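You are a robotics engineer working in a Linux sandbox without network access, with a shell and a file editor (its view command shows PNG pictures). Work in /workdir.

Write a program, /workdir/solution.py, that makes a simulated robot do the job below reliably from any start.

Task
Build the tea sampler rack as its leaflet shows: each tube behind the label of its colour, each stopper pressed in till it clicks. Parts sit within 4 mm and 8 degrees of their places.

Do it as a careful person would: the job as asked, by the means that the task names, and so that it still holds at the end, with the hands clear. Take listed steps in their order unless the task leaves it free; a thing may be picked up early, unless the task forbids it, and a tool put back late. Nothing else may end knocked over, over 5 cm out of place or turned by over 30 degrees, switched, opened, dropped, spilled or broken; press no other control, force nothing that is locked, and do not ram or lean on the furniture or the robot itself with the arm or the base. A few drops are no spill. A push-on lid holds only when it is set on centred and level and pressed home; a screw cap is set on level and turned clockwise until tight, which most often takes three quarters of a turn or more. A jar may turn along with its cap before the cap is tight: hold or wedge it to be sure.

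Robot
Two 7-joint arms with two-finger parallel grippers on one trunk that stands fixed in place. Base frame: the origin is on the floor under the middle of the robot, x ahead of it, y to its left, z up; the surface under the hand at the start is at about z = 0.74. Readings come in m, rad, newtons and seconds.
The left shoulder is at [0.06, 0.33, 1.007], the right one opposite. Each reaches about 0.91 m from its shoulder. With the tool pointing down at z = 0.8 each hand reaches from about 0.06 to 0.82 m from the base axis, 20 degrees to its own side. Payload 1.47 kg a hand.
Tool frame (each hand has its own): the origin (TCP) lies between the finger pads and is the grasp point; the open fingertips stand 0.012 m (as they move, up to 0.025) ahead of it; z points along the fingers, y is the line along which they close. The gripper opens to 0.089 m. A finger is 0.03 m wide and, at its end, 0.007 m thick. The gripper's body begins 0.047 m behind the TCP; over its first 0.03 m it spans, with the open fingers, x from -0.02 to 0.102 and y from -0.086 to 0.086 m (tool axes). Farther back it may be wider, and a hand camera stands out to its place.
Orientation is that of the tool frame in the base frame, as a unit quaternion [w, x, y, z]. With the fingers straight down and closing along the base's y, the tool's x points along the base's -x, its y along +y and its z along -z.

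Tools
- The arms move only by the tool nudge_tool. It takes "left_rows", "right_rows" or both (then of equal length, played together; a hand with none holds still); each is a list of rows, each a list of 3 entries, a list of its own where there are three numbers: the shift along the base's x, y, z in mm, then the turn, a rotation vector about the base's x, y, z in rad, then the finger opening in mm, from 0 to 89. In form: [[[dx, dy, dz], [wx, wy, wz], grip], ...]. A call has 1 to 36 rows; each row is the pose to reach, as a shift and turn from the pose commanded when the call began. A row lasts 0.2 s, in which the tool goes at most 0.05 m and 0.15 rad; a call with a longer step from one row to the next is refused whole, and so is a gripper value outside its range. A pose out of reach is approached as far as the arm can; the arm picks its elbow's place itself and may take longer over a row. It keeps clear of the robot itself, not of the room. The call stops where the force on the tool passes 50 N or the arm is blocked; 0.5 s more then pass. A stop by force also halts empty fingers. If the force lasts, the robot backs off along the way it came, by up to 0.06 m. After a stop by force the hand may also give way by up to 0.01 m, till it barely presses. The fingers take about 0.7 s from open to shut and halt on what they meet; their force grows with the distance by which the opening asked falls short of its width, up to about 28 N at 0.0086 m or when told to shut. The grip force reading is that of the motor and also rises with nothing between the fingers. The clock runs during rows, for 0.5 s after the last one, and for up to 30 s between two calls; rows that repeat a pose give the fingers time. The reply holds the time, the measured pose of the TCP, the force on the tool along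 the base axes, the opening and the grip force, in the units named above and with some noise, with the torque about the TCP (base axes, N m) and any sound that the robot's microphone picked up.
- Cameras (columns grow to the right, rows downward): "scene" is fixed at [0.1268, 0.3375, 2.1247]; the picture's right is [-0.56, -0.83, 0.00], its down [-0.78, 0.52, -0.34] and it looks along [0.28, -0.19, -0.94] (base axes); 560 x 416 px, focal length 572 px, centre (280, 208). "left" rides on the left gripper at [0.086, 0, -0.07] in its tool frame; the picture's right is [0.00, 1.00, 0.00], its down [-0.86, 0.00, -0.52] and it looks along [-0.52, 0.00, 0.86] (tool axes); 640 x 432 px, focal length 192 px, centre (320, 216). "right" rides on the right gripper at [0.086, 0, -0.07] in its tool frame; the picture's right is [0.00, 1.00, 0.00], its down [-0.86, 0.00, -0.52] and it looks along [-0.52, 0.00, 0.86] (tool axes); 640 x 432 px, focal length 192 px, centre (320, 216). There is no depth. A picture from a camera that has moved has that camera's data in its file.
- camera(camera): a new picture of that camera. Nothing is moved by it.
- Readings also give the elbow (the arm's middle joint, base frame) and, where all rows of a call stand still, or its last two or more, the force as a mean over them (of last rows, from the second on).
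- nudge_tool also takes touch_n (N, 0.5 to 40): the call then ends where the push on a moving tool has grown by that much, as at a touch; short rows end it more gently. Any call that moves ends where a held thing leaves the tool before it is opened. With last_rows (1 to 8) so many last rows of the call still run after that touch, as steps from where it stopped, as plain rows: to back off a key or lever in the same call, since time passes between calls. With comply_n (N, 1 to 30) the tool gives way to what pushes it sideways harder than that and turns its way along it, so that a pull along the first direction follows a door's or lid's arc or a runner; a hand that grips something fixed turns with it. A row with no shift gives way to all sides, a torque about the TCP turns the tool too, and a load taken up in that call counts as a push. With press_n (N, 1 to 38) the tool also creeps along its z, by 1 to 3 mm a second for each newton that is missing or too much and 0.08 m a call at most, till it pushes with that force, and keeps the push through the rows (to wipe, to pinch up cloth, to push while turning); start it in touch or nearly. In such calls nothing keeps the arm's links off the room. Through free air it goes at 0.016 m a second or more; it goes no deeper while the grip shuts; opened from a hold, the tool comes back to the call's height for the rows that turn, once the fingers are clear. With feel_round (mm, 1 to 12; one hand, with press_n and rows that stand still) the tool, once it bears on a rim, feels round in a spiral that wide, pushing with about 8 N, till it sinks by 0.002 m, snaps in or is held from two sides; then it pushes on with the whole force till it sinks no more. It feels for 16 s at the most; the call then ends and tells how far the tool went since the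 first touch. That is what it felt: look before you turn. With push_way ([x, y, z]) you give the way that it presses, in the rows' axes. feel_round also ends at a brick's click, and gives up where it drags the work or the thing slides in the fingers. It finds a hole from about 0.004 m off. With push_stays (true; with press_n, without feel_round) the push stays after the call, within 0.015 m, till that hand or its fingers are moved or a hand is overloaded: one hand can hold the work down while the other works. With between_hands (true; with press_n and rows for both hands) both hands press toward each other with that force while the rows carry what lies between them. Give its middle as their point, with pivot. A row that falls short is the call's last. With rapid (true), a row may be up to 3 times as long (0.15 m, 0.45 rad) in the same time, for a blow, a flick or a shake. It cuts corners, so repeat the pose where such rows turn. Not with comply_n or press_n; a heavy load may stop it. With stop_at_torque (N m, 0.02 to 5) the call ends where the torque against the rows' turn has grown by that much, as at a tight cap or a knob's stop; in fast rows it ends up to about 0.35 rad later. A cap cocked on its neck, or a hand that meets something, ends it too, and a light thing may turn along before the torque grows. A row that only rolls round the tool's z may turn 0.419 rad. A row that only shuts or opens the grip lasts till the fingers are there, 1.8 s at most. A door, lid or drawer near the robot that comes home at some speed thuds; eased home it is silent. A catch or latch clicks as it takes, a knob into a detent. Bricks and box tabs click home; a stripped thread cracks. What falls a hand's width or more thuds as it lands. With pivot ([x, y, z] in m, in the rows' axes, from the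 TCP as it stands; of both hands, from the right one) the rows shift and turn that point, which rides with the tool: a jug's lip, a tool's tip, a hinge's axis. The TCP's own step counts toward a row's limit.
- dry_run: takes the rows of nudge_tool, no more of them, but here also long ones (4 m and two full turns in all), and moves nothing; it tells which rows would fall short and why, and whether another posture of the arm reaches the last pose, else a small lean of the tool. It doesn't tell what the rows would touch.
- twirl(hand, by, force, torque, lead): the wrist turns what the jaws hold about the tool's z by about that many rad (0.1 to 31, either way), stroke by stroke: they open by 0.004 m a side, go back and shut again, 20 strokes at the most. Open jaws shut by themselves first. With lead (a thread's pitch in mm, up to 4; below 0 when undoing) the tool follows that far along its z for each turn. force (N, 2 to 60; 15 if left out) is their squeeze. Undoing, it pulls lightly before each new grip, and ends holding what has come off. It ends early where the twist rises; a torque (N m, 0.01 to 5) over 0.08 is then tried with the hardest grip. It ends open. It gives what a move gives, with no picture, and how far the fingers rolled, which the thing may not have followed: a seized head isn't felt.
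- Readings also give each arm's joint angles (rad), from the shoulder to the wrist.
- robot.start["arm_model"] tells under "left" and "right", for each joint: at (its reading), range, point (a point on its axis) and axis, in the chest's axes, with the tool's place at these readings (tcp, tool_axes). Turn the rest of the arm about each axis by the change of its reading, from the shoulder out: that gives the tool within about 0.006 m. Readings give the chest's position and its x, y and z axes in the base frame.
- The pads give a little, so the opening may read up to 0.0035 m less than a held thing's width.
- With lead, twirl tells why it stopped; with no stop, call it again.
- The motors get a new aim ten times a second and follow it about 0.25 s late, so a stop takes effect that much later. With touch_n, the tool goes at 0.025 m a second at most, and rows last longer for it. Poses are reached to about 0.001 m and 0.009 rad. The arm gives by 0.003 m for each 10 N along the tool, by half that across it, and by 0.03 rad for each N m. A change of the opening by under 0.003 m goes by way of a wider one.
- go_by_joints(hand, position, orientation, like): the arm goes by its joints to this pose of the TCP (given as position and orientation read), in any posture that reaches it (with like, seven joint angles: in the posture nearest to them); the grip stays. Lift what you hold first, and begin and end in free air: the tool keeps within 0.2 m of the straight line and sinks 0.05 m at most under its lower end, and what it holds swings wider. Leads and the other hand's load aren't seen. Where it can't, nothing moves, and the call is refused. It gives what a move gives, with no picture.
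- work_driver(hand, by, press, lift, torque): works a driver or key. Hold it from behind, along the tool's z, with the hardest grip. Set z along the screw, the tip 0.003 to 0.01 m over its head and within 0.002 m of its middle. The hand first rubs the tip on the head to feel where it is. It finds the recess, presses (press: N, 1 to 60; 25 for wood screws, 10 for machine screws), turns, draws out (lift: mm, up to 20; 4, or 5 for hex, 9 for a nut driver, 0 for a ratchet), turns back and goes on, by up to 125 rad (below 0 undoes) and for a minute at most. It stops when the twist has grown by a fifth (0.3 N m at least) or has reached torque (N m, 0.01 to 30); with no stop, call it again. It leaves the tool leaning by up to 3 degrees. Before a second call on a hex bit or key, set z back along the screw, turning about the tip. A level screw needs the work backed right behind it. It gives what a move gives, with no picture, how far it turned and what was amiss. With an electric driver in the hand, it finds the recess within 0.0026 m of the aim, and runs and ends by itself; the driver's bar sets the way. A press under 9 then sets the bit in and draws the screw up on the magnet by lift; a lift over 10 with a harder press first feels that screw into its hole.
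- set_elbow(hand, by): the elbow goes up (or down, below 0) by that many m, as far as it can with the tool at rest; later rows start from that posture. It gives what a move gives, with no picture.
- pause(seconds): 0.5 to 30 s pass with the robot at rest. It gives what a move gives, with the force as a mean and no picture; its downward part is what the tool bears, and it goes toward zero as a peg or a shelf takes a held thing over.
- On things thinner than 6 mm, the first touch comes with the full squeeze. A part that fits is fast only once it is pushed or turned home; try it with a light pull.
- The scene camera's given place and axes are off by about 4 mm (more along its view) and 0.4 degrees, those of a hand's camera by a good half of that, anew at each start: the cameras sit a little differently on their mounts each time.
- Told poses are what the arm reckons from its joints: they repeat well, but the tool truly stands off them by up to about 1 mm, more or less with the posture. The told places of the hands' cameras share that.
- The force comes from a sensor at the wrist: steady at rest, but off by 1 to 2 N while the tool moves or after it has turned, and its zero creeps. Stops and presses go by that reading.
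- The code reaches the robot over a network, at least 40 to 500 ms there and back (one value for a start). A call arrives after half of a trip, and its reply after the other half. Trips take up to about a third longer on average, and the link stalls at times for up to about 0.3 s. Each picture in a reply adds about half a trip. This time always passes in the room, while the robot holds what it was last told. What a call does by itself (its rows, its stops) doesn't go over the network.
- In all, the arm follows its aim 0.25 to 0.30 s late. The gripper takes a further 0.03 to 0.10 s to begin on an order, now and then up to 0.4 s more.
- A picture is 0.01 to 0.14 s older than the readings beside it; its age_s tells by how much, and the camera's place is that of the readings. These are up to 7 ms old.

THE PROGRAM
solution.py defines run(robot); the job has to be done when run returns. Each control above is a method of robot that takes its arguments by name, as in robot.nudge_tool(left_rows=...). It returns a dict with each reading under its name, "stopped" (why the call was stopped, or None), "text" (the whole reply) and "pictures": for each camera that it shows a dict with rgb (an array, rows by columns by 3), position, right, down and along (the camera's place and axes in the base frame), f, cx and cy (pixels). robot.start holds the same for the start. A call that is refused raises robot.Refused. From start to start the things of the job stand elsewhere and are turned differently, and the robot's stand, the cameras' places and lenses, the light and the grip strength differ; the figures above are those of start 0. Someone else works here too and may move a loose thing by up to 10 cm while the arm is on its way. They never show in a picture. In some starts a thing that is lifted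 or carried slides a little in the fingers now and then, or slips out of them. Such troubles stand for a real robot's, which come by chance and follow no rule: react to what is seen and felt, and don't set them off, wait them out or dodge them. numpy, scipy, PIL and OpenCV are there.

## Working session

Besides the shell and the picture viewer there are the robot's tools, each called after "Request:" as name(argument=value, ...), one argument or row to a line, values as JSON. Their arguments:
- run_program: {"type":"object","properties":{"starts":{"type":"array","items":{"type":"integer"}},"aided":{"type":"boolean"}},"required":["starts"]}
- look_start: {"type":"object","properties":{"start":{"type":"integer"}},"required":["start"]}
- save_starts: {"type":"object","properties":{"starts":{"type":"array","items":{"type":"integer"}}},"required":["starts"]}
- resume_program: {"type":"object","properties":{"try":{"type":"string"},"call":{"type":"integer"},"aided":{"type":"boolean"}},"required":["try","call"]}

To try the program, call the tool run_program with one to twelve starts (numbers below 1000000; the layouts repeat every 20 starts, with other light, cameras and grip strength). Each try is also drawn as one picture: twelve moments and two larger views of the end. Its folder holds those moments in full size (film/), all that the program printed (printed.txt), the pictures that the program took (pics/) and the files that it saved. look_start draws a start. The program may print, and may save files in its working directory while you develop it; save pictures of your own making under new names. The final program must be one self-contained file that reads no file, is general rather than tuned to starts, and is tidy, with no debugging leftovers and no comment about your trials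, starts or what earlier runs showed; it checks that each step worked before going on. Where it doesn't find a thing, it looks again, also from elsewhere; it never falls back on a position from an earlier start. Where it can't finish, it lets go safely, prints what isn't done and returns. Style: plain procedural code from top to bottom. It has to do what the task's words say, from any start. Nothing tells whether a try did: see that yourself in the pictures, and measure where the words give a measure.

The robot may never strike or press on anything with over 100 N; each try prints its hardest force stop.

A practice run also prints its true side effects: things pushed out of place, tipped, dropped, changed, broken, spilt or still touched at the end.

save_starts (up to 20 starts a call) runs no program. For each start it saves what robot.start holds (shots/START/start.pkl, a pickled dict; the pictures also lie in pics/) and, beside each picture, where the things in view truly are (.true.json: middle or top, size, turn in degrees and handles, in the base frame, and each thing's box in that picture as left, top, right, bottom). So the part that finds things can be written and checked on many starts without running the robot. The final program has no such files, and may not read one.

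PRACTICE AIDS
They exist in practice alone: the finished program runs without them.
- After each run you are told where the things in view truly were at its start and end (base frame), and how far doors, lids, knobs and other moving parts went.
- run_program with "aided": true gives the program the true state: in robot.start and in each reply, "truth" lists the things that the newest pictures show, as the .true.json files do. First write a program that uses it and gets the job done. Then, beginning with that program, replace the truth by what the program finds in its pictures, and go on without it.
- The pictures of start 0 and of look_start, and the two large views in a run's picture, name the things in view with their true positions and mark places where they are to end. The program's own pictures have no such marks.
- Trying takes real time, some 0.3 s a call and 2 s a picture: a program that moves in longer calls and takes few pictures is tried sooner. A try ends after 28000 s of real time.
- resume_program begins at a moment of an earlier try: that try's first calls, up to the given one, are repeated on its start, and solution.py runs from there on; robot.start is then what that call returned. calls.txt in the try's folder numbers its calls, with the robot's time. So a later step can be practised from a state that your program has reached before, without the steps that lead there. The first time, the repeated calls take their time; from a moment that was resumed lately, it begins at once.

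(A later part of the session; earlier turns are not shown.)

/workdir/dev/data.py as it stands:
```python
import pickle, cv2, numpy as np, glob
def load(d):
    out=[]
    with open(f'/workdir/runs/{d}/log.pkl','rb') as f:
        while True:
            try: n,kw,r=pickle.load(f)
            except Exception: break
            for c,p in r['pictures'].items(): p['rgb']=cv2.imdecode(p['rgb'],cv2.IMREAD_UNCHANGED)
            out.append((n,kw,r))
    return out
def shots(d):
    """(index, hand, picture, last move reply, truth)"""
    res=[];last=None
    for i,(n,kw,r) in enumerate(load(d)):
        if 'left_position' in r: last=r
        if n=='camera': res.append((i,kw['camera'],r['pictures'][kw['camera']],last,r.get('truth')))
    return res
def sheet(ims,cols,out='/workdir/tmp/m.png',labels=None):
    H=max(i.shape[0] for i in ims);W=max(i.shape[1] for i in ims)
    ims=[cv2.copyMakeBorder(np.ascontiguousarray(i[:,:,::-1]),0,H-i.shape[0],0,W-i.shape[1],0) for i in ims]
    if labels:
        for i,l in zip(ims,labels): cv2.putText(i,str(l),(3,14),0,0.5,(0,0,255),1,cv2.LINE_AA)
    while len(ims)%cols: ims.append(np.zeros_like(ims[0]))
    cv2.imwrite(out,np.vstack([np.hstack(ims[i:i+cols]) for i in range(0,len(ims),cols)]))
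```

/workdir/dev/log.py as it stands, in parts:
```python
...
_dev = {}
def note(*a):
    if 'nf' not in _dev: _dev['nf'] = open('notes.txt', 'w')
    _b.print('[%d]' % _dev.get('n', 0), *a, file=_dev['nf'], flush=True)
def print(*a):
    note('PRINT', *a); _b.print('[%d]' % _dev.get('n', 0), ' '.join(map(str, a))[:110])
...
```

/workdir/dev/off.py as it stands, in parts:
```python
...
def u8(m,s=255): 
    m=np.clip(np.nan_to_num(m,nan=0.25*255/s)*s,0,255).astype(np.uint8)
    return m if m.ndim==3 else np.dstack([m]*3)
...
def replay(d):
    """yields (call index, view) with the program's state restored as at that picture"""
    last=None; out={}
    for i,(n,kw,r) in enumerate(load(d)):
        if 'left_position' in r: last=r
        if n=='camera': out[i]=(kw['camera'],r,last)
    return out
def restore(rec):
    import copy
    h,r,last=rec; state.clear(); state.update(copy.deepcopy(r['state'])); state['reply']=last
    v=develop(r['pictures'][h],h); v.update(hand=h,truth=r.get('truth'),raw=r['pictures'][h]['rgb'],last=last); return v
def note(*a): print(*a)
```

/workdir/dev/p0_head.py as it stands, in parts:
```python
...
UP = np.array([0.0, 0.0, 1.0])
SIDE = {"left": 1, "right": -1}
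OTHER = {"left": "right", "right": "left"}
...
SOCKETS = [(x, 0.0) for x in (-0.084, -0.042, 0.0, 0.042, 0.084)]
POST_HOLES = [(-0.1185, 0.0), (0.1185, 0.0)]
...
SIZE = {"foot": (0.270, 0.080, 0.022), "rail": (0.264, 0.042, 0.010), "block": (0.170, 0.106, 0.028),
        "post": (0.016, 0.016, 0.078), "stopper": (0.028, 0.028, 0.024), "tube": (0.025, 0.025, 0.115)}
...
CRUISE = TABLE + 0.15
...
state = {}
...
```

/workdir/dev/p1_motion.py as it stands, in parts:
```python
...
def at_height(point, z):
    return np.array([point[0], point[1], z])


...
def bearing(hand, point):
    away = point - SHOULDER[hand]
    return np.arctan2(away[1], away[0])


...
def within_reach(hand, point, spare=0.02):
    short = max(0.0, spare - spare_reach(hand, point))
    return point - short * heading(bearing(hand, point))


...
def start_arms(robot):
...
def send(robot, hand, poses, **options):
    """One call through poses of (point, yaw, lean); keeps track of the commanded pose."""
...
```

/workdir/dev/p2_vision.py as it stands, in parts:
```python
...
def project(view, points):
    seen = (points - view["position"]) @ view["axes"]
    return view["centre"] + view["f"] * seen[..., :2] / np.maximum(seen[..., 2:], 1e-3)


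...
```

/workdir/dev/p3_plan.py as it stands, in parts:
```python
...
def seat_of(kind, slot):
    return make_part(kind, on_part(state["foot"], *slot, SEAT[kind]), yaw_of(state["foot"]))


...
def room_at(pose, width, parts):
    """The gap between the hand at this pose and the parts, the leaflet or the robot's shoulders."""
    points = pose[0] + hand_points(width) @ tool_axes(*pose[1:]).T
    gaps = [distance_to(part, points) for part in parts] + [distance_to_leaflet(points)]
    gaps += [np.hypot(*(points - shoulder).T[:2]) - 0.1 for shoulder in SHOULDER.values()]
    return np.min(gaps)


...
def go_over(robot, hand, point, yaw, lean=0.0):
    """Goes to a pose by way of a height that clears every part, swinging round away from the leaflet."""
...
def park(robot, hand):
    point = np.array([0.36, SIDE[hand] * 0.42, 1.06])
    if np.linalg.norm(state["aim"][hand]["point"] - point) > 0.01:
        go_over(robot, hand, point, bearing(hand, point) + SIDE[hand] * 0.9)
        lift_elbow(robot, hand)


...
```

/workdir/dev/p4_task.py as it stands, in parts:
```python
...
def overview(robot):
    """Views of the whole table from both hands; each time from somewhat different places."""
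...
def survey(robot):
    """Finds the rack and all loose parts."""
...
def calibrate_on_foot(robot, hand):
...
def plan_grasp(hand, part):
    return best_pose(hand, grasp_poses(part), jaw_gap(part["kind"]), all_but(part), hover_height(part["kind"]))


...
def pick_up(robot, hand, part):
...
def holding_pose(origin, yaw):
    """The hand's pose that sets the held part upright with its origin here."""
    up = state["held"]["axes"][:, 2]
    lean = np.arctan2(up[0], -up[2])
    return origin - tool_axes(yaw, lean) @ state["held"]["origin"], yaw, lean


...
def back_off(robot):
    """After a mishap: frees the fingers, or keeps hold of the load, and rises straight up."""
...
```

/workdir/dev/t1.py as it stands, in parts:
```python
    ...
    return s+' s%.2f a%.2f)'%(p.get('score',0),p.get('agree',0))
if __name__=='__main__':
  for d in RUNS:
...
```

```bash
cd /workdir/dev; cat > g2.py <<'E'

def run(robot):
    state.update({"correction": {hand: np.zeros(6) for hand in SIDE}, "calibrated": set(), "white": {}, "overviews": 0,
                  "foot": None, "labels": None, "built": [], "loose": [], "held": None, "back": 0.55,
                  "table spots": [], "awkward": [], "last hand": None, "clicked": False})
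    start_arms(robot)
    rng = np.random.default_rng(int(1e3 * abs(sum(robot.start["left_joint angles"]))))
    survey(robot)
    for hand in SIDE: calibrate_on_foot(robot, hand)
    for kind, colour in [("rail", None), ("post", None), ("post", None), ("stopper", None), ("stopper", None), ("stopper", None), ("stopper", None), ("tube", "cream"), ("tube", rng.choice(["red", "blue"])), ("tube", rng.choice(["green", "yellow"]))]:
        try:
            parts = [p for p in state["loose"] if p["kind"] == kind and p.get("colour") == colour]
            if not parts: continue
            _, hand, part = min([(plan_grasp(h, p)[1], h, p) for h in SIDE for p in parts], key=lambda c: c[0])
            pick_up(robot, hand, part)
            slot = {"rail": [(0, 0)], "post": POST_HOLES}.get(kind, SOCKETS); slot = slot[rng.integers(len(slot))]
            seat = seat_of(kind, slot)
            s = min(1, rng.uniform(0.2, 1.2))
            o = at_height(part["origin"] + s * (seat["origin"] - part["origin"]), CRUISE)
            if s == 1 and kind == "post": o[2] = rng.uniform(0.78, 0.89)
            p, yaw, lean = holding_pose(o, state["aim"][hand]["yaw"] + 0.0)
            go_over(robot, hand, within_reach(hand, p), yaw, lean)
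            note("DROP", kind, np.round(o, 3), s)
            state["held"] = None
            a = state["aim"][hand]; a["grip"] = SIZE[kind][1] + 0.02
            q = a["point"] + np.append(rng.normal(size=2) * 0.012, 0.005)
            send(robot, hand, [(a["point"] + k * (q - a["point"]), a["yaw"], a["lean"]) for k in (0.5, 1, 1, 1)])
            back_off(robot)
        except Trouble as t:
            print(t); state["held"] = None; back_off(robot)
    note("OVERVIEW")
    seen = []
    overview(robot)
    _dev["f"] = None
    allt = _dev["all"]
    for t in allt:
        if t["tilt"] < 3 or t["centre"][2] < 0.7 or "leaflet" in t["name"]: continue
        c = np.array(t["centre"]); hand = "left" if c[1] > 0.05 else "right"
        note("CLOSE", t)
        try:
            park(robot, OTHER[hand]); state["aim"][hand]["grip"] = 0.06
            for turn in (0.5, 1.7, 2.9):
                yaw = bearing(hand, c) + SIDE[hand] * turn
                p = within_reach(hand, at_height(c, 0.915), 0.02)
                while room_at((p, yaw, 0.0), 0.06, []) < 0.01 and p[2] < 1.05: p = within_reach(hand, p + 0.02 * UP, 0.02)
                go_over(robot, hand, p, yaw); look(robot, hand)
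        except Trouble as e:
            print(e); back_off(robot)
_look = look
def look(robot, hand):
    v = _look(robot, hand)
    if _dev.get("lastn", -9) < _dev["n"] - 12 or len(_dev.get("hist", [])) > 99: pass
    _dev.setdefault("hist", []).append(_dev.get("truth") or [])
    allt = []
    for tr in _dev["hist"][-4:]:
        for t in tr:
            if not any(np.linalg.norm(np.subtract(t["centre"], u["centre"])) < 0.005 for u in allt): allt.append(t)
    _dev["all"] = allt
    return v
E
cat p0_head.py p1_motion.py p2_vision.py p3_plan.py p4_task.py g2.py log.py > ../solution.py; python3 -m py_compile ../solution.py
```

```text
(no output)
```

Request:
run_program(
  starts=[9,10,12,13,14,15],
  aided=true,
)

```text
start 9: the program ran to its end; ended at 307 s after 156 calls; force stops 0; side effects: curio shelf leaflet is still touched; picture: runs/009_start9/film.png
truly, at the start (base frame, m): slate rack foot middle [0.502, 0.043, 0.751], turned 55.0 degrees; rack post middle [0.519, -0.126, 0.779], turned -104.0 degrees; rack post middle [0.496, -0.219, 0.779], turned -84.0 degrees; rack rail middle [0.657, 0.111, 0.745], turned -91.0 degrees; red sample tube middle [0.456, 0.289, 0.803], turned -125.0 degrees; cream sample tube middle [0.427, 0.345, 0.803], turned -125.0 degrees; green sample tube middle [0.491, 0.338, 0.803], turned -125.0 degrees; yellow sample tube middle [0.462, 0.395, 0.803], turned -125.0 degrees; blue sample tube middle [0.525, 0.388, 0.803], turned -125.0 degrees; tube stopper middle [0.691, -0.072, 0.752], turned -126.0 degrees; tube stopper middle [0.551, -0.179, 0.752], turned -72.0 degrees; tube stopper middle [0.446, -0.271, 0.752], turned 177.0 degrees; tube stopper middle [0.677, -0.139, 0.752], turned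 -56.0 degrees; tube stopper middle [0.644, -0.247, 0.752], turned -100.0 degrees; filling block middle [0.468, 0.354, 0.754], turned -125.0 degrees; leaflet middle [0.831, -0.12, 0.873], turned 90.0 degrees
truly, at the end (base frame, m): slate rack foot middle [0.502, 0.043, 0.751], turned 55.0 degrees; rack post middle [0.527, -0.182, 0.748], turned 168.0 degrees; rack post middle [0.673, -0.074, 0.748], turned 29.0 degrees; rack rail middle [0.536, 0.057, 0.767], turned -93.0 degrees; red sample tube middle [0.456, 0.289, 0.803], turned -125.0 degrees; cream sample tube middle [0.427, 0.345, 0.803], turned -125.0 degrees; green sample tube middle [0.523, 0.234, 0.752], turned -11.0 degrees; yellow sample tube middle [0.461, 0.395, 0.803], turned -125.0 degrees; blue sample tube middle [0.404, 0.081, 0.753], turned -125.0 degrees; tube stopper middle [0.695, -0.07, 0.752], turned -125.0 degrees; tube stopper middle [0.55, -0.18, 0.752], turned -72.0 degrees; tube stopper middle [0.497, 0.015, 0.774], turned -171.0 degrees; tube stopper middle [0.439, -0.122, 0.752], turned -87.0 degrees; tube stopper middle [0.856, -0.012, 0.756], turned 90.0 degrees; leaflet middle [0.832, -0.119, 0.873], turned 90.0 degrees; filling block middle [0.468, 0.354, 0.754], turned -125.0 degrees
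[48] the post is not where it was
[83] the right hand was stopped: stopped in row 11 (right hand): the force on the tool changed by as much as was as
[90] the tube is not between the fingers
built 0, t=307, real 432 s

start 10: the program ran to its end; ended at 329 s after 174 calls; force stops 0; side effects: ws post0 on the floor; picture: runs/009_start10/film.png
truly, at the start (base frame, m): slate rack foot middle [0.476, 0.063, 0.751], turned 70.0 degrees; rack post middle [0.351, -0.176, 0.779], turned -119.0 degrees; rack post middle [0.414, -0.142, 0.779], turned -106.0 degrees; rack rail middle [0.624, -0.008, 0.745], turned -89.0 degrees; red sample tube middle [0.504, 0.285, 0.803], turned -93.0 degrees; cream sample tube middle [0.45, 0.318, 0.803], turned -93.0 degrees; green sample tube middle [0.507, 0.345, 0.803], turned -93.0 degrees; yellow sample tube middle [0.453, 0.378, 0.803], turned -93.0 degrees; blue sample tube middle [0.51, 0.405, 0.803], turned -93.0 degrees; tube stopper middle [0.624, -0.188, 0.752], turned -98.0 degrees; tube stopper middle [0.451, -0.24, 0.752], turned -103.0 degrees; tube stopper middle [0.498, -0.336, 0.752], turned -124.0 degrees; tube stopper middle [0.537, -0.111, 0.752], turned -89.0 degrees; tube stopper middle [0.512, -0.165, 0.752], turned -66.0 degrees; filling block middle [0.479, 0.346, 0.754], turned -93.0 degrees; leaflet middle [0.785, 0.346, 0.873], turned -86.0 degrees
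truly, at the end (base frame, m): slate rack foot middle [0.476, 0.063, 0.751], turned 70.0 degrees; rack post middle [0.649, -0.016, 0.748], turned -51.0 degrees; rack rail middle [0.504, 0.049, 0.767], turned -88.0 degrees; red sample tube middle [0.559, 0.248, 0.753], turned 93.0 degrees; cream sample tube middle [0.47, 0.2, 0.797], turned -94.0 degrees; green sample tube middle [0.507, 0.345, 0.803], turned -93.0 degrees; yellow sample tube middle [0.487, 0.126, 0.829], turned -93.0 degrees; blue sample tube middle [0.51, 0.405, 0.803], turned -93.0 degrees; tube stopper middle [0.624, -0.188, 0.752], turned -98.0 degrees; tube stopper middle [0.448, -0.015, 0.763], turned 101.0 degrees; tube stopper middle [0.421, -0.116, 0.753], turned 132.0 degrees; tube stopper middle [0.364, -0.125, 0.753], turned -105.0 degrees; tube stopper middle [0.458, 0.022, 0.769], turned 1.0 degrees; filling block middle [0.479, 0.346, 0.754], turned -93.0 degrees; leaflet middle [0.781, -0.17, 0.873], turned 90.0 degrees
built 0, t=329, real 489 s

start 12: the program ran to its end; ended at 318 s after 162 calls; force stops 0; side effects: none; picture: runs/009_start12/film.png
truly, at the start (base frame, m): slate rack foot middle [0.365, -0.031, 0.751], turned 104.0 degrees; rack post middle [0.415, -0.26, 0.779], turned -113.0 degrees; rack post middle [0.458, -0.211, 0.779], turned -69.0 degrees; rack rail middle [0.52, -0.05, 0.745], turned -99.0 degrees; red sample tube middle [0.521, 0.186, 0.803], turned -80.0 degrees; cream sample tube middle [0.461, 0.206, 0.803], turned -80.0 degrees; green sample tube middle [0.511, 0.245, 0.803], turned -80.0 degrees; yellow sample tube middle [0.451, 0.265, 0.803], turned -80.0 degrees; blue sample tube middle [0.501, 0.305,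 0.803], turned -80.0 degrees; tube stopper middle [0.512, -0.235, 0.752], turned -102.0 degrees; tube stopper middle [0.42, -0.357, 0.752], turned -97.0 degrees; tube stopper middle [0.378, -0.423, 0.752], turned 99.0 degrees; tube stopper middle [0.584, -0.25, 0.752], turned -91.0 degrees; tube stopper middle [0.558, -0.341, 0.752], turned -107.0 degrees; leaflet middle [0.731, -0.27, 0.873], turned 90.0 degrees; filling block middle [0.483, 0.241, 0.754], turned -80.0 degrees
truly, at the end (base frame, m): slate rack foot middle [0.365, -0.031, 0.751], turned 104.0 degrees; rack post middle [0.409, -0.192, 0.748], turned 57.0 degrees; rack post middle [0.476, -0.22, 0.748], turned -142.0 degrees; rack rail middle [0.448, -0.042, 0.759], turned -100.0 degrees; cream sample tube middle [0.341, 0.143, 0.753], turned -102.0 degrees; green sample tube middle [0.458, 0.185, 0.825], turned -80.0 degrees; yellow sample tube middle [0.451, 0.265, 0.803], turned -80.0 degrees; blue sample tube middle [0.501, 0.305, 0.803], turned -80.0 degrees; tube stopper middle [0.512, -0.235, 0.752], turned -104.0 degrees; tube stopper middle [0.46, -0.24, 0.753], turned 165.0 degrees; tube stopper middle [0.428, -0.243, 0.753], turned -111.0 degrees; tube stopper middle [0.584, -0.25, 0.752], turned -91.0 degrees; tube stopper middle [0.558, -0.341, 0.752], turned -107.0 degrees; leaflet middle [0.731, -0.27, 0.873], turned 90.0 degrees; filling block middle [0.483, 0.241, 0.754], turned -80.0 degrees
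[76] the right hand was stopped: stopped in row 11 (right hand): the force on the tool changed by as much as was as
[80] the right hand was stopped: stopped in row 11 (right hand): the force on the tool changed by as much as was as
built 0, t=318, real 464 s

start 13: the program ran to its end; ended at 291 s after 151 calls; force stops 0; side effects: ws cork0 on the floor; ws cork3 on the floor; picture: runs/009_start13/film.png
truly, at the start (base frame, m): slate rack foot middle [0.374, -0.024, 0.751], turned -126.0 degrees; rack post middle [0.317, -0.235, 0.779], turned -116.0 degrees; rack post middle [0.416, -0.301, 0.779], turned -82.0 degrees; rack rail middle [0.546, -0.052, 0.745], turned -94.0 degrees; red sample tube middle [0.544, 0.197, 0.803], turned -73.0 degrees; cream sample tube middle [0.481, 0.209, 0.803], turned -73.0 degrees; green sample tube middle [0.526, 0.255, 0.803], turned -73.0 degrees; yellow sample tube middle [0.464, 0.267, 0.803], turned -73.0 degrees; blue sample tube middle [0.508, 0.312, 0.803], turned -73.0 degrees; tube stopper middle [0.37, -0.271, 0.752], turned 63.0 degrees; tube stopper middle [0.424, -0.236, 0.752], turned -75.0 degrees; tube stopper middle [0.367, -0.348, 0.752], turned -106.0 degrees; tube stopper middle [0.472, -0.21, 0.752], turned -93.0 degrees; tube stopper middle [0.539, -0.28, 0.752], turned -59.0 degrees; filling block middle [0.499, 0.246, 0.754], turned -73.0 degrees; leaflet middle [0.731, -0.22, 0.873], turned 90.0 degrees
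truly, at the end (base frame, m): slate rack foot middle [0.374, -0.024, 0.751], turned -126.0 degrees; rack post middle [0.306, -0.127, 0.801], turned -116.0 degrees; rack post middle [0.507, -0.093, 0.748], turned -37.0 degrees; rack rail middle [0.414, -0.032, 0.767], turned -96.0 degrees; red sample tube middle [0.564, 0.129, 0.753], turned -95.0 degrees; cream sample tube middle [0.407, 0.031, 0.829], turned -73.0 degrees; green sample tube middle [0.325, -0.092, 0.805], turned -70.0 degrees; yellow sample tube middle [0.464, 0.267, 0.803], turned -73.0 degrees; blue sample tube middle [0.508, 0.312, 0.803], turned -73.0 degrees; tube stopper middle [0.382, -0.005, 0.776], turned -99.0 degrees; tube stopper middle [0.369, -0.177, 0.753], turned -97.0 degrees; tube stopper middle [0.539, -0.28, 0.752], turned -59.0 degrees; filling block middle [0.499, 0.246, 0.754], turned -73.0 degrees; leaflet middle [0.731, -0.22, 0.873], turned 90.0 degrees; leaflet middle [0.726, 0.301, 0.873], turned -84.0 degrees
built 0, t=290, real 435 s

start 14: the program ran to its end; ended at 279 s after 163 calls; force stops 0; side effects: ws cork3 on the floor; ws cork2 is still touched; picture: runs/009_start14/film.png
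truly, at the start (base frame, m): slate rack foot middle [0.295, 0.04, 0.751], turned -71.0 degrees; rack post middle [0.364, -0.125, 0.779], turned -106.0 degrees; rack post middle [0.472, -0.161, 0.779], turned -103.0 degrees; rack rail middle [0.467, 0.026, 0.745], turned -83.0 degrees; red sample tube middle [0.49, 0.25, 0.803], turned -92.0 degrees; cream sample tube middle [0.435, 0.282, 0.803], turned -92.0 degrees; green sample tube middle [0.493, 0.31, 0.803], turned -92.0 degrees; yellow sample tube middle [0.438, 0.342, 0.803], turned -92.0 degrees; blue sample tube middle [0.495, 0.37, 0.803], turned -92.0 degrees; tube stopper middle [0.532, -0.143, 0.752], turned -4.0 degrees; tube stopper middle [0.331, -0.23, 0.752], turned -96.0 degrees; tube stopper middle [0.264, -0.209, 0.752], turned 2.0 degrees; tube stopper middle [0.404, -0.179, 0.752], turned -94.0 degrees; tube stopper middle [0.35, -0.316, 0.752], turned -113.0 degrees; filling block middle [0.465, 0.311, 0.754], turned -92.0 degrees; leaflet middle [0.692, 0.314, 0.873], turned -88.0 degrees
truly, at the end (base frame, m): slate rack foot middle [0.295, 0.04, 0.751], turned -71.0 degrees; rack post middle [0.195, -0.006, 0.748], turned 133.0 degrees; rack post middle [0.408, 0.019, 0.754], turned 52.0 degrees; rack rail middle [0.366, 0.038, 0.745], turned -73.0 degrees; red sample tube middle [0.49, 0.25, 0.803], turned -92.0 degrees; cream sample tube middle [0.3, 0.365, 0.753], turned 99.0 degrees; green sample tube middle [0.283, 0.077, 0.832], turned -92.0 degrees; yellow sample tube middle [0.438, 0.342, 0.803], turned -92.0 degrees; blue sample tube middle [0.396, 0.107, 0.759], turned -72.0 degrees; tube stopper middle [0.532, -0.143, 0.752], turned -4.0 degrees; tube stopper middle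 [0.314, -0.061, 0.774], turned -77.0 degrees; tube stopper middle [0.105, 0.012, 0.753], turned -76.0 degrees; tube stopper middle [0.281, 0.08, 0.763], turned -115.0 degrees; filling block middle [0.465, 0.311, 0.754], turned -92.0 degrees; leaflet middle [0.692, 0.314, 0.873], turned -88.0 degrees
built 0, t=279, real 450 s

start 15: the program ran to its end; ended at 311 s after 173 calls; force stops 0; side effects: none; picture: runs/009_start15/film.png
truly, at the start (base frame, m): slate rack foot middle [0.405, 0.028, 0.751], turned 130.0 degrees; rack post middle [0.382, -0.176, 0.779], turned -107.0 degrees; rack post middle [0.525, -0.14, 0.779], turned -127.0 degrees; rack rail middle [0.593, 0.114, 0.745], turned -92.0 degrees; red sample tube middle [0.476, 0.261, 0.803], turned -88.0 degrees; cream sample tube middle [0.419, 0.29, 0.803], turned -88.0 degrees; green sample tube middle [0.474, 0.321, 0.803], turned -88.0 degrees; yellow sample tube middle [0.417, 0.35, 0.803], turned -88.0 degrees; blue sample tube middle [0.473, 0.381, 0.803], turned -88.0 degrees; tube stopper middle [0.576, -0.125, 0.752], turned -128.0 degrees; tube stopper middle [0.381, -0.268, 0.752], turned -119.0 degrees; tube stopper middle [0.326, -0.15, 0.752], turned 154.0 degrees; tube stopper middle [0.459, -0.159, 0.752], turned -131.0 degrees; tube stopper middle [0.553, -0.265, 0.752], turned -128.0 degrees; filling block middle [0.446, 0.321, 0.754], turned -88.0 degrees; leaflet middle [0.757, 0.277, 0.873], turned -92.0 degrees
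truly, at the end (base frame, m): slate rack foot middle [0.405, 0.028, 0.751], turned 130.0 degrees; rack post middle [0.341, 0.065, 0.801], turned -116.0 degrees; rack post middle [0.364, 0.075, 0.801], turned -125.0 degrees; rack rail middle [0.446, 0.048, 0.768], turned -99.0 degrees; red sample tube middle [0.639, 0.205, 0.752], turned 169.0 degrees; cream sample tube middle [0.421, 0.108, 0.767], turned -135.0 degrees; green sample tube middle [0.474, 0.321, 0.803], turned -88.0 degrees; yellow sample tube middle [0.383, 0.086, 0.819], turned -71.0 degrees; blue sample tube middle [0.473, 0.381, 0.803], turned -88.0 degrees; tube stopper middle [0.576, -0.125, 0.752], turned -128.0 degrees; tube stopper middle [0.358, -0.018, 0.753], turned -91.0 degrees; tube stopper middle [0.377, -0.123, 0.753], turned -97.0 degrees; tube stopper middle [0.597, -0.026, 0.753], turned -99.0 degrees; tube stopper middle [0.461, -0.037, 0.763], turned -156.0 degrees; leaflet middle [0.732, -0.17, 0.873], turned 90.0 degrees; filling block middle [0.446, 0.321, 0.754], turned -88.0 degrees
built 0, t=311, real 465 s
```

```bash
cd /workdir/dev; for s in 9 10 12 13 14 15; do echo "-- $s"; grep -E "DROP|CLOSE|slipped|left the" ../runs/009_start$s/notes.txt | sed -e "s/'size.*'yaw'/yaw/; s/{'name': //; s/'centre': //; s/'foot_top_z'://" | cut -c1-130; done
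```

```text
-- 9
[33] DROP rail [0.534 0.058 0.89 ] 0.7949100813761729
[44] DROP post [ 0.523 -0.082  0.89 ] 0.3797539202390406
[57] DROP stopper [0.497 0.015 0.89 ] 0.907534166007147
[69] DROP stopper [ 0.588 -0.006  0.89 ] 0.5694707173842786
[78] DROP stopper [ 0.576 -0.088  0.89 ] 0.4514639918848719
[99] DROP tube [0.48  0.024 0.89 ] 0.9623853442850474
[108] DROP tube [0.484 0.164 0.89 ] 0.5287148749360902
[118] CLOSE 'rack post', [0.527, -0.182, 0.748], yaw: 168.0, 'tilt': 90,  [0.737, 0.759]}
[124] CLOSE 'rack post', [0.673, -0.074, 0.748], yaw: 29.0, 'tilt': 90,  [0.737, 0.759]}
[130] CLOSE 'green sample tube', [0.523, 0.234, 0.752], yaw: -11.0, 'tilt': 90,  [0.736, 0.769]}
[137] CLOSE 'blue sample tube', [0.404, 0.081, 0.753], yaw: -125.0, 'tilt': 90,  [0.738, 0.768]}
[143] CLOSE 'tube stopper', [0.439, -0.122, 0.752], yaw: -87.0, 'tilt': 180,  [0.74, 0.763]}
[150] CLOSE 'tube stopper', [0.855, -0.012, 0.756], yaw: 91.0, 'tilt': 69,  [0.733, 0.778]}
-- 10
[33] DROP rail [0.504 0.05  0.89 ] 0.8241093072001582
[45] DROP post [0.499 0.113 0.89 ] 0.8090938245752766
[57] DROP post [0.49  0.112 0.89 ] 0.8249765428555476
[69] DROP stopper [0.503 0.037 0.89 ] 0.8114283274753327
[78] DROP stopper [ 0.476 -0.185  0.89 ] 0.4726811213555889
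[87] DROP stopper [ 0.449 -0.017  0.89 ] 1
[96] DROP stopper [ 0.449 -0.017  0.89 ] 1
[106] DROP tube [0.473 0.202 0.89 ] 0.5372721465253136
[115] DROP tube [0.489 0.203 0.89 ] 0.27405889680577705
[124] DROP tube [0.489 0.126 0.89 ] 0.911234864289806
[134] CLOSE 'rack post', [0.649, -0.016, 0.748], yaw: -51.0, 'tilt': 90,  [0.739, 0.757]}
[140] CLOSE 'red sample tube', [0.559, 0.248, 0.753], yaw: 93.0, 'tilt': 90,  [0.739, 0.766]}
[148] CLOSE 'tube stopper', [0.448, -0.015, 0.763], yaw: 101.0, 'tilt': 9,  [0.748, 0.777]}
[156] CLOSE 'tube stopper', [0.421, -0.116, 0.753], yaw: 132.0, 'tilt': 68,  [0.733, 0.772]}
[162] CLOSE 'tube stopper', [0.364, -0.125, 0.753], yaw: -105.0, 'tilt': 68,  [0.734, 0.772]}
[168] CLOSE 'tube stopper', [0.458, 0.022, 0.769], yaw: 1.0, 'tilt': 109,  [0.751, 0.788]}
-- 12
[32] DROP rail [ 0.446 -0.042  0.89 ] 0.4729004636014989
[42] DROP post [ 0.398 -0.171  0.89 ] 0.792840769581709
[51] DROP post [ 0.429 -0.183  0.89 ] 0.44569370194652785
[61] DROP stopper [ 0.406 -0.268  0.89 ] 0.3137168173891611
[71] DROP stopper [ 0.376 -0.225  0.89 ] 0.5642725655376091
[90] DROP tube [0.405 0.131 0.89 ] 0.4820909005148177
[99] DROP tube [0.454 0.038 0.89 ] 0.49261912883793896
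[108] DROP tube [0.459 0.183 0.89 ] 0.31421773165715433
[118] CLOSE 'rack post', [0.409, -0.192, 0.748], yaw: 57.0, 'tilt': 90,  [0.738, 0.758]}
[124] CLOSE 'rack post', [0.476, -0.22, 0.748], yaw: -142.0, 'tilt': 90,  [0.739, 0.757]}
[130] CLOSE 'rack rail', [0.448, -0.042, 0.759], yaw: -100.0, 'tilt': 12,  [0.74, 0.779]}
[136] CLOSE 'red sample tube', [0.59, 0.045, 0.753], yaw: 157.0, 'tilt': 90,  [0.735, 0.77]}
[142] CLOSE 'cream sample tube', [0.341, 0.143, 0.753], yaw: -102.0, 'tilt': 90,  [0.737, 0.768]}
[149] CLOSE 'tube stopper', [0.46, -0.24, 0.753], yaw: 165.0, 'tilt': 69,  [0.73, 0.775]}
[156] CLOSE 'tube stopper', [0.428, -0.243, 0.753], yaw: -111.0, 'tilt': 69,  [0.733, 0.772]}
-- 13
[33] DROP rail [ 0.409 -0.031  0.89 ] 0.7980199500764229
[42] DROP post [ 0.438 -0.018  0.89 ] 0.7630726801793379
[51] DROP post [ 0.306 -0.13   0.89 ] 0.9232271058304695
[60] DROP stopper [ 0.386 -0.112  0.89 ] 0.5691613665573119
[69] DROP stopper [ 0.357 -0.175  0.89 ] 0.5996310880154099
[78] DROP stopper [0.399 0.009 0.89 ] 1
[87] DROP stopper [0.399 0.009 0.89 ] 1
[97] DROP tube [0.408 0.03  0.89 ] 0.8940151894123081
[106] DROP tube [0.496 0.135 0.89 ] 0.3290534227746617
[115] DROP tube [ 0.325 -0.093  0.89 ] 1
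[125] CLOSE 'rack post', [0.507, -0.093, 0.748], yaw: -37.0, 'tilt': 90,  [0.738, 0.758]}
[131] CLOSE 'red sample tube', [0.564, 0.129, 0.753], yaw: -95.0, 'tilt': 90,  [0.736, 0.769]}
[138] CLOSE 'tube stopper', [0.382, -0.005, 0.776], yaw: -99.0, 'tilt': 90,  [0.756, 0.796]}
[145] CLOSE 'tube stopper', [0.369, -0.177, 0.753], yaw: -97.0, 'tilt': 68,  [0.734, 0.772]}
-- 14
[34] DROP rail [0.35  0.036 0.89 ] 0.6798658823801156
[44] DROP post [ 0.329 -0.036  0.89 ] 0.323844729611192
[53] DROP post [ 0.368 -0.01   0.89 ] 0.4802938435189134
[62] DROP stopper [ 0.37  -0.111  0.89 ] 0.3080473000257143
[71] DROP stopper [0.281 0.081 0.89 ] 1
[80] DROP stopper [ 0.309 -0.069  0.89 ] 0.5960017492687282
[89] DROP stopper [ 0.297 -0.053  0.89 ] 0.7425325120018376
[99] DROP tube [0.393 0.165 0.89 ] 0.3659243200200906
[109] DROP tube [0.323 0.087 0.89 ] 0.8586660972150582
[118] DROP tube [0.281 0.081 0.89 ] 1
[128] CLOSE 'rack post', [0.195, -0.006, 0.748], yaw: 133.0, 'tilt': 90,  [0.737, 0.759]}
[134] CLOSE 'rack post', [0.408, 0.019, 0.754], yaw: 52.0, 'tilt': 106,  [0.734, 0.774]}
[140] CLOSE 'cream sample tube', [0.3, 0.365, 0.753], yaw: 99.0, 'tilt': 90,  [0.735, 0.77]}
[148] CLOSE 'blue sample tube', [0.396, 0.107, 0.759], yaw: -72.0, 'tilt': 97,  [0.738, 0.781]}
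[155] CLOSE 'tube stopper', [0.105, 0.012, 0.753], yaw: -76.0, 'tilt': 69,  [0.733, 0.772]}
-- 15
[34] DROP rail [0.439 0.044 0.89 ] 0.8241093072001582
[45] DROP post [0.341 0.064 0.89 ] 0.8090938245752766
[54] DROP post [0.365 0.075 0.89 ] 0.8249765428555476
[63] DROP stopper [ 0.379 -0.001  0.89 ] 0.8114283274753327
[72] DROP stopper [ 0.389 -0.096  0.89 ] 0.4726811213555889
[81] DROP stopper [ 0.459 -0.036  0.89 ] 1
[90] DROP stopper [ 0.459 -0.036  0.89 ] 1
[100] DROP tube [0.398 0.167 0.89 ] 0.5372721465253136
[109] DROP tube [0.471 0.18  0.89 ] 0.27405889680577705
[118] DROP tube [0.383 0.087 0.89 ] 0.911234864289806
[128] CLOSE 'rack rail', [0.446, 0.048, 0.768], yaw: -99.0, 'tilt': 10,  [0.74, 0.796]}
[134] CLOSE 'red sample tube', [0.639, 0.205, 0.752], yaw: 169.0, 'tilt': 90,  [0.737, 0.768]}
[142] CLOSE 'cream sample tube', [0.421, 0.108, 0.767], yaw: -135.0, 'tilt': 75,  [0.737, 0.796]}
[148] CLOSE 'tube stopper', [0.358, -0.018, 0.753], yaw: -91.0, 'tilt': 68,  [0.731, 0.774]}
[155] CLOSE 'tube stopper', [0.377, -0.123, 0.753], yaw: -97.0, 'tilt': 68,  [0.73, 0.776]}
[161] CLOSE 'tube stopper', [0.597, -0.026, 0.753], yaw: -99.0, 'tilt': 68,  [0.731, 0.775]}
[167] CLOSE 'tube stopper', [0.461, -0.037, 0.763], yaw: -156.0, 'tilt': 8,  [0.748, 0.777]}
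```

```bash
cd /workdir/dev; cat > z1.py <<'E'
from off import *
import re
ims=[];lab=[]
for s in (9,10,12,13,14,15):
    d='009_start%d'%s; R=replay(d)
    n=int(re.search(r'\[(\d+)\] OVERVIEW',open(f'../runs/{d}/notes.txt').read()).group(1))
    ks=[k for k in sorted(R) if k>n][:4]; i=ks[3] if s%2 else ks[1]
    ims.append(np.clip(R[i][1]['pictures'][R[i][0]]['rgb']*1.15,0,255).astype(np.uint8)[:370]); lab.append(f'{d}:{i}')
sheet(ims,2,labels=lab)
E
python3 z1.py
```

```text
(no output)
```

View /workdir/tmp/m.png

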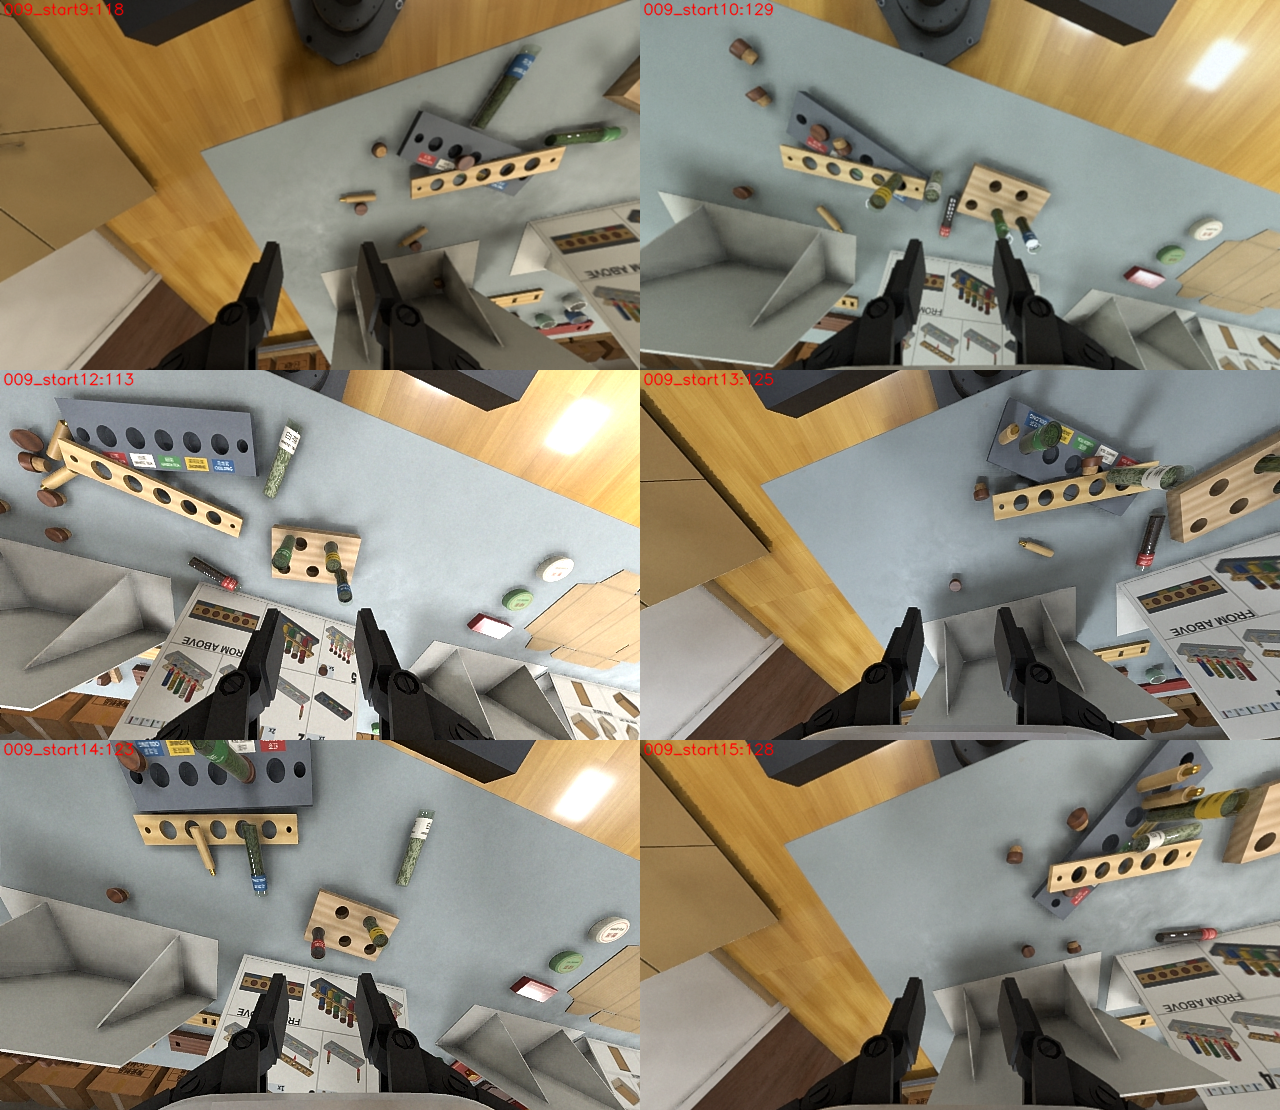

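```bash
cd /workdir/dev; cat > cases.py <<'E'
from off import *
import re, ast
def cases():
    out=[]
    for s in (9,10,12,13,14,15):
        d='009_start%d'%s; R=replay(d); txt=open(f'../runs/{d}/notes.txt').read()
        n=int(re.search(r'\[(\d+)\] OVERVIEW',txt).group(1))
        ov=[R[k] for k in sorted(R) if k>n][:4]
        cl=[(int(a),ast.literal_eval(b)) for a,b in re.findall(r'\[(\d+)\] CLOSE (.*)',txt)]
        for j,(i,t) in enumerate(cl):
            end=cl[j+1][0] if j+1<len(cl) else 9999
            recs=[R[k] for k in sorted(R) if i<k<=end]
            if len(recs)==3: out.append(dict(run=d,i=i,t=t,kind=t['name'].split()[-1],colour=t['name'].split()[0] if 'sample' in t['name'] else None,recs=recs,ov=ov))
    return out
if __name__=='__main__':
    pickle.dump(cases(),open('cases.pkl','wb'))
E
python3 cases.py; cat > z2.py <<'E'
from off import *
C=pickle.load(open('cases.pkl','rb'))
ims=[];lab=[]
def crop(v,img,c,size,zoom):
    M=np.array([[zoom,0,zoom*(size/2-c[0])],[0,zoom,zoom*(size/2-c[1])]],float)
    return cv2.warpAffine(img,M,(int(size*zoom),int(size*zoom)),flags=cv2.INTER_LINEAR)
for c in [c for c in C if c['kind']=='stopper'][:14]:
    for k in (0,2):
        v=restore(c['recs'][k]); p=project(v,np.array(c['t']['centre']))
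        ims.append(crop(v,u8(v['rgb'],170),p,53,3)); lab.append('%s %d'%(c['run'][9:],c['t']['tilt']))
        ims.append(crop(v,u8(np.dstack([v['walnut'],v['beech'],0*v['beech']])),p,53,3)); lab.append('')
sheet(ims,8,labels=lab)
E
python3 z2.py
```

```text
(no output)
```

View /workdir/tmp/m.png

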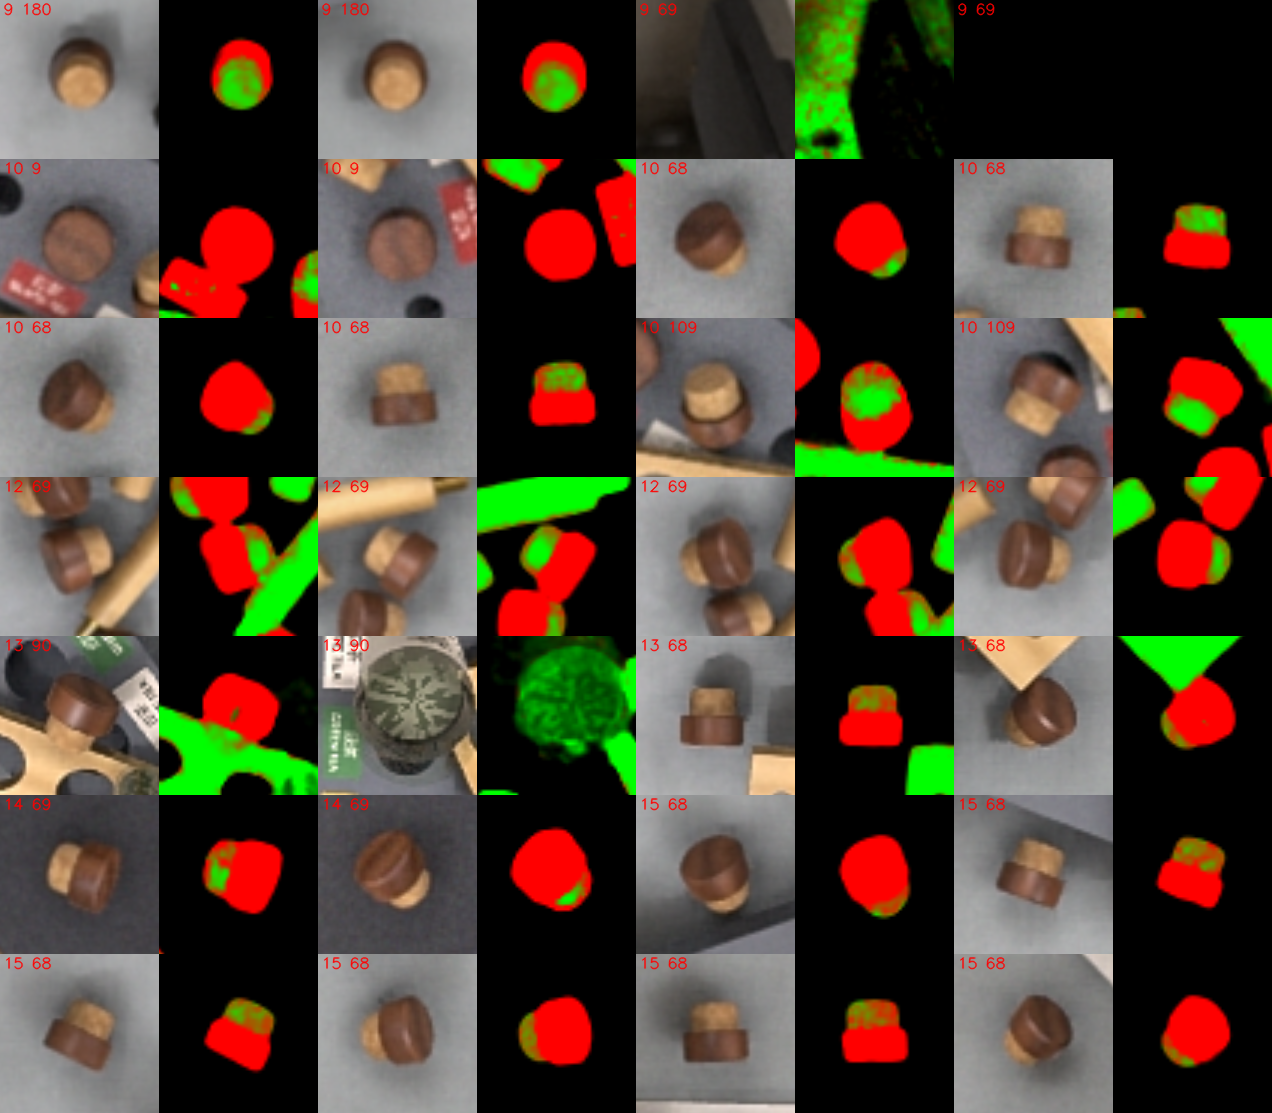

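```bash
cd /workdir/dev; cat > z2.py <<'E'
from off import *
import matplotlib; matplotlib.use('Agg'); import matplotlib.pyplot as plt
C=pickle.load(open('cases.pkl','rb'))
fig,ax=plt.subplots(3,4,figsize=(13,9))
def pix(c,r):
    out=[]
    for k in range(3):
        v=restore(c['recs'][k]); p=project(v,np.array(c['t']['centre'])); d=np.linalg.norm(v['position']-c['t']['centre'])
        yy,xx=np.mgrid[:432,:640]; m=np.hypot(xx-p[0],yy-p[1])<r*v['f']/d
        out.append(cv2.GaussianBlur(v['rgb'],(3,3),0.7)[m])
    return np.concatenate(out)
col=dict(zip(('9','10','12','13','14','15'),'rgbcmk'))
for c in C:
    if c['t']['centre'][0]>0.8: continue
    j={'stopper':0,'post':1,'rail':1,'tube':2}[c['kind']]
    P=pix(c,{'stopper':0.011,'post':0.006,'rail':0.02,'tube':0.011}[c['kind']])[::2]; r,g,b=P.T
    if j<2:
        s=(r-b)/(r+b+0.1); h=(g-b)/np.maximum(r-b,1e-3); m=s>0.08
        ax[j,0].plot(h[m],s[m],'.',ms=1,color=col[c['run'][9:]]); ax[j,1].plot(h[m],g[m],'.',ms=1,color=col[c['run'][9:]])
    else:
        k={'red':(0,2),'cream':(0,3),'green':(1,2),'blue':(1,3)}[c['colour']]
        ax[k].plot((g-b)/(g+b+0.1),g,'.',ms=1,color=col[c['run'][9:]]); ax[k].set_title(c['colour']); ax[k].set_xlim(-.2,.4); ax[k].set_ylim(0,1.5)
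for j in (0,1): ax[j,0].set_xlim(0,1); ax[j,1].set_xlim(0,1)
for n,c in enumerate([c for c in C if c['kind']=='tube' and c['colour']=='cream'][:3]+[c for c in C if c['kind']=='tube'][:1]):
    v=restore(c['recs'][1]); p=project(v,np.array(c['t']['centre'])).astype(int)
    ax[2,n].imshow(u8(v['rgb'],170)[max(p[1]-70,0):p[1]+70,p[0]-70:p[0]+70])
plt.tight_layout(); plt.savefig('/workdir/tmp/m.png',dpi=90)
E
python3 z2.py
```

```text
Traceback (most recent call last):
  File "/workdir/dev/z2.py", line 2, in <module>
    import matplotlib; matplotlib.use('Agg'); import matplotlib.pyplot as plt
    ^^^^^^^^^^^^^^^^^
ModuleNotFoundError: No module named 'matplotlib'
```

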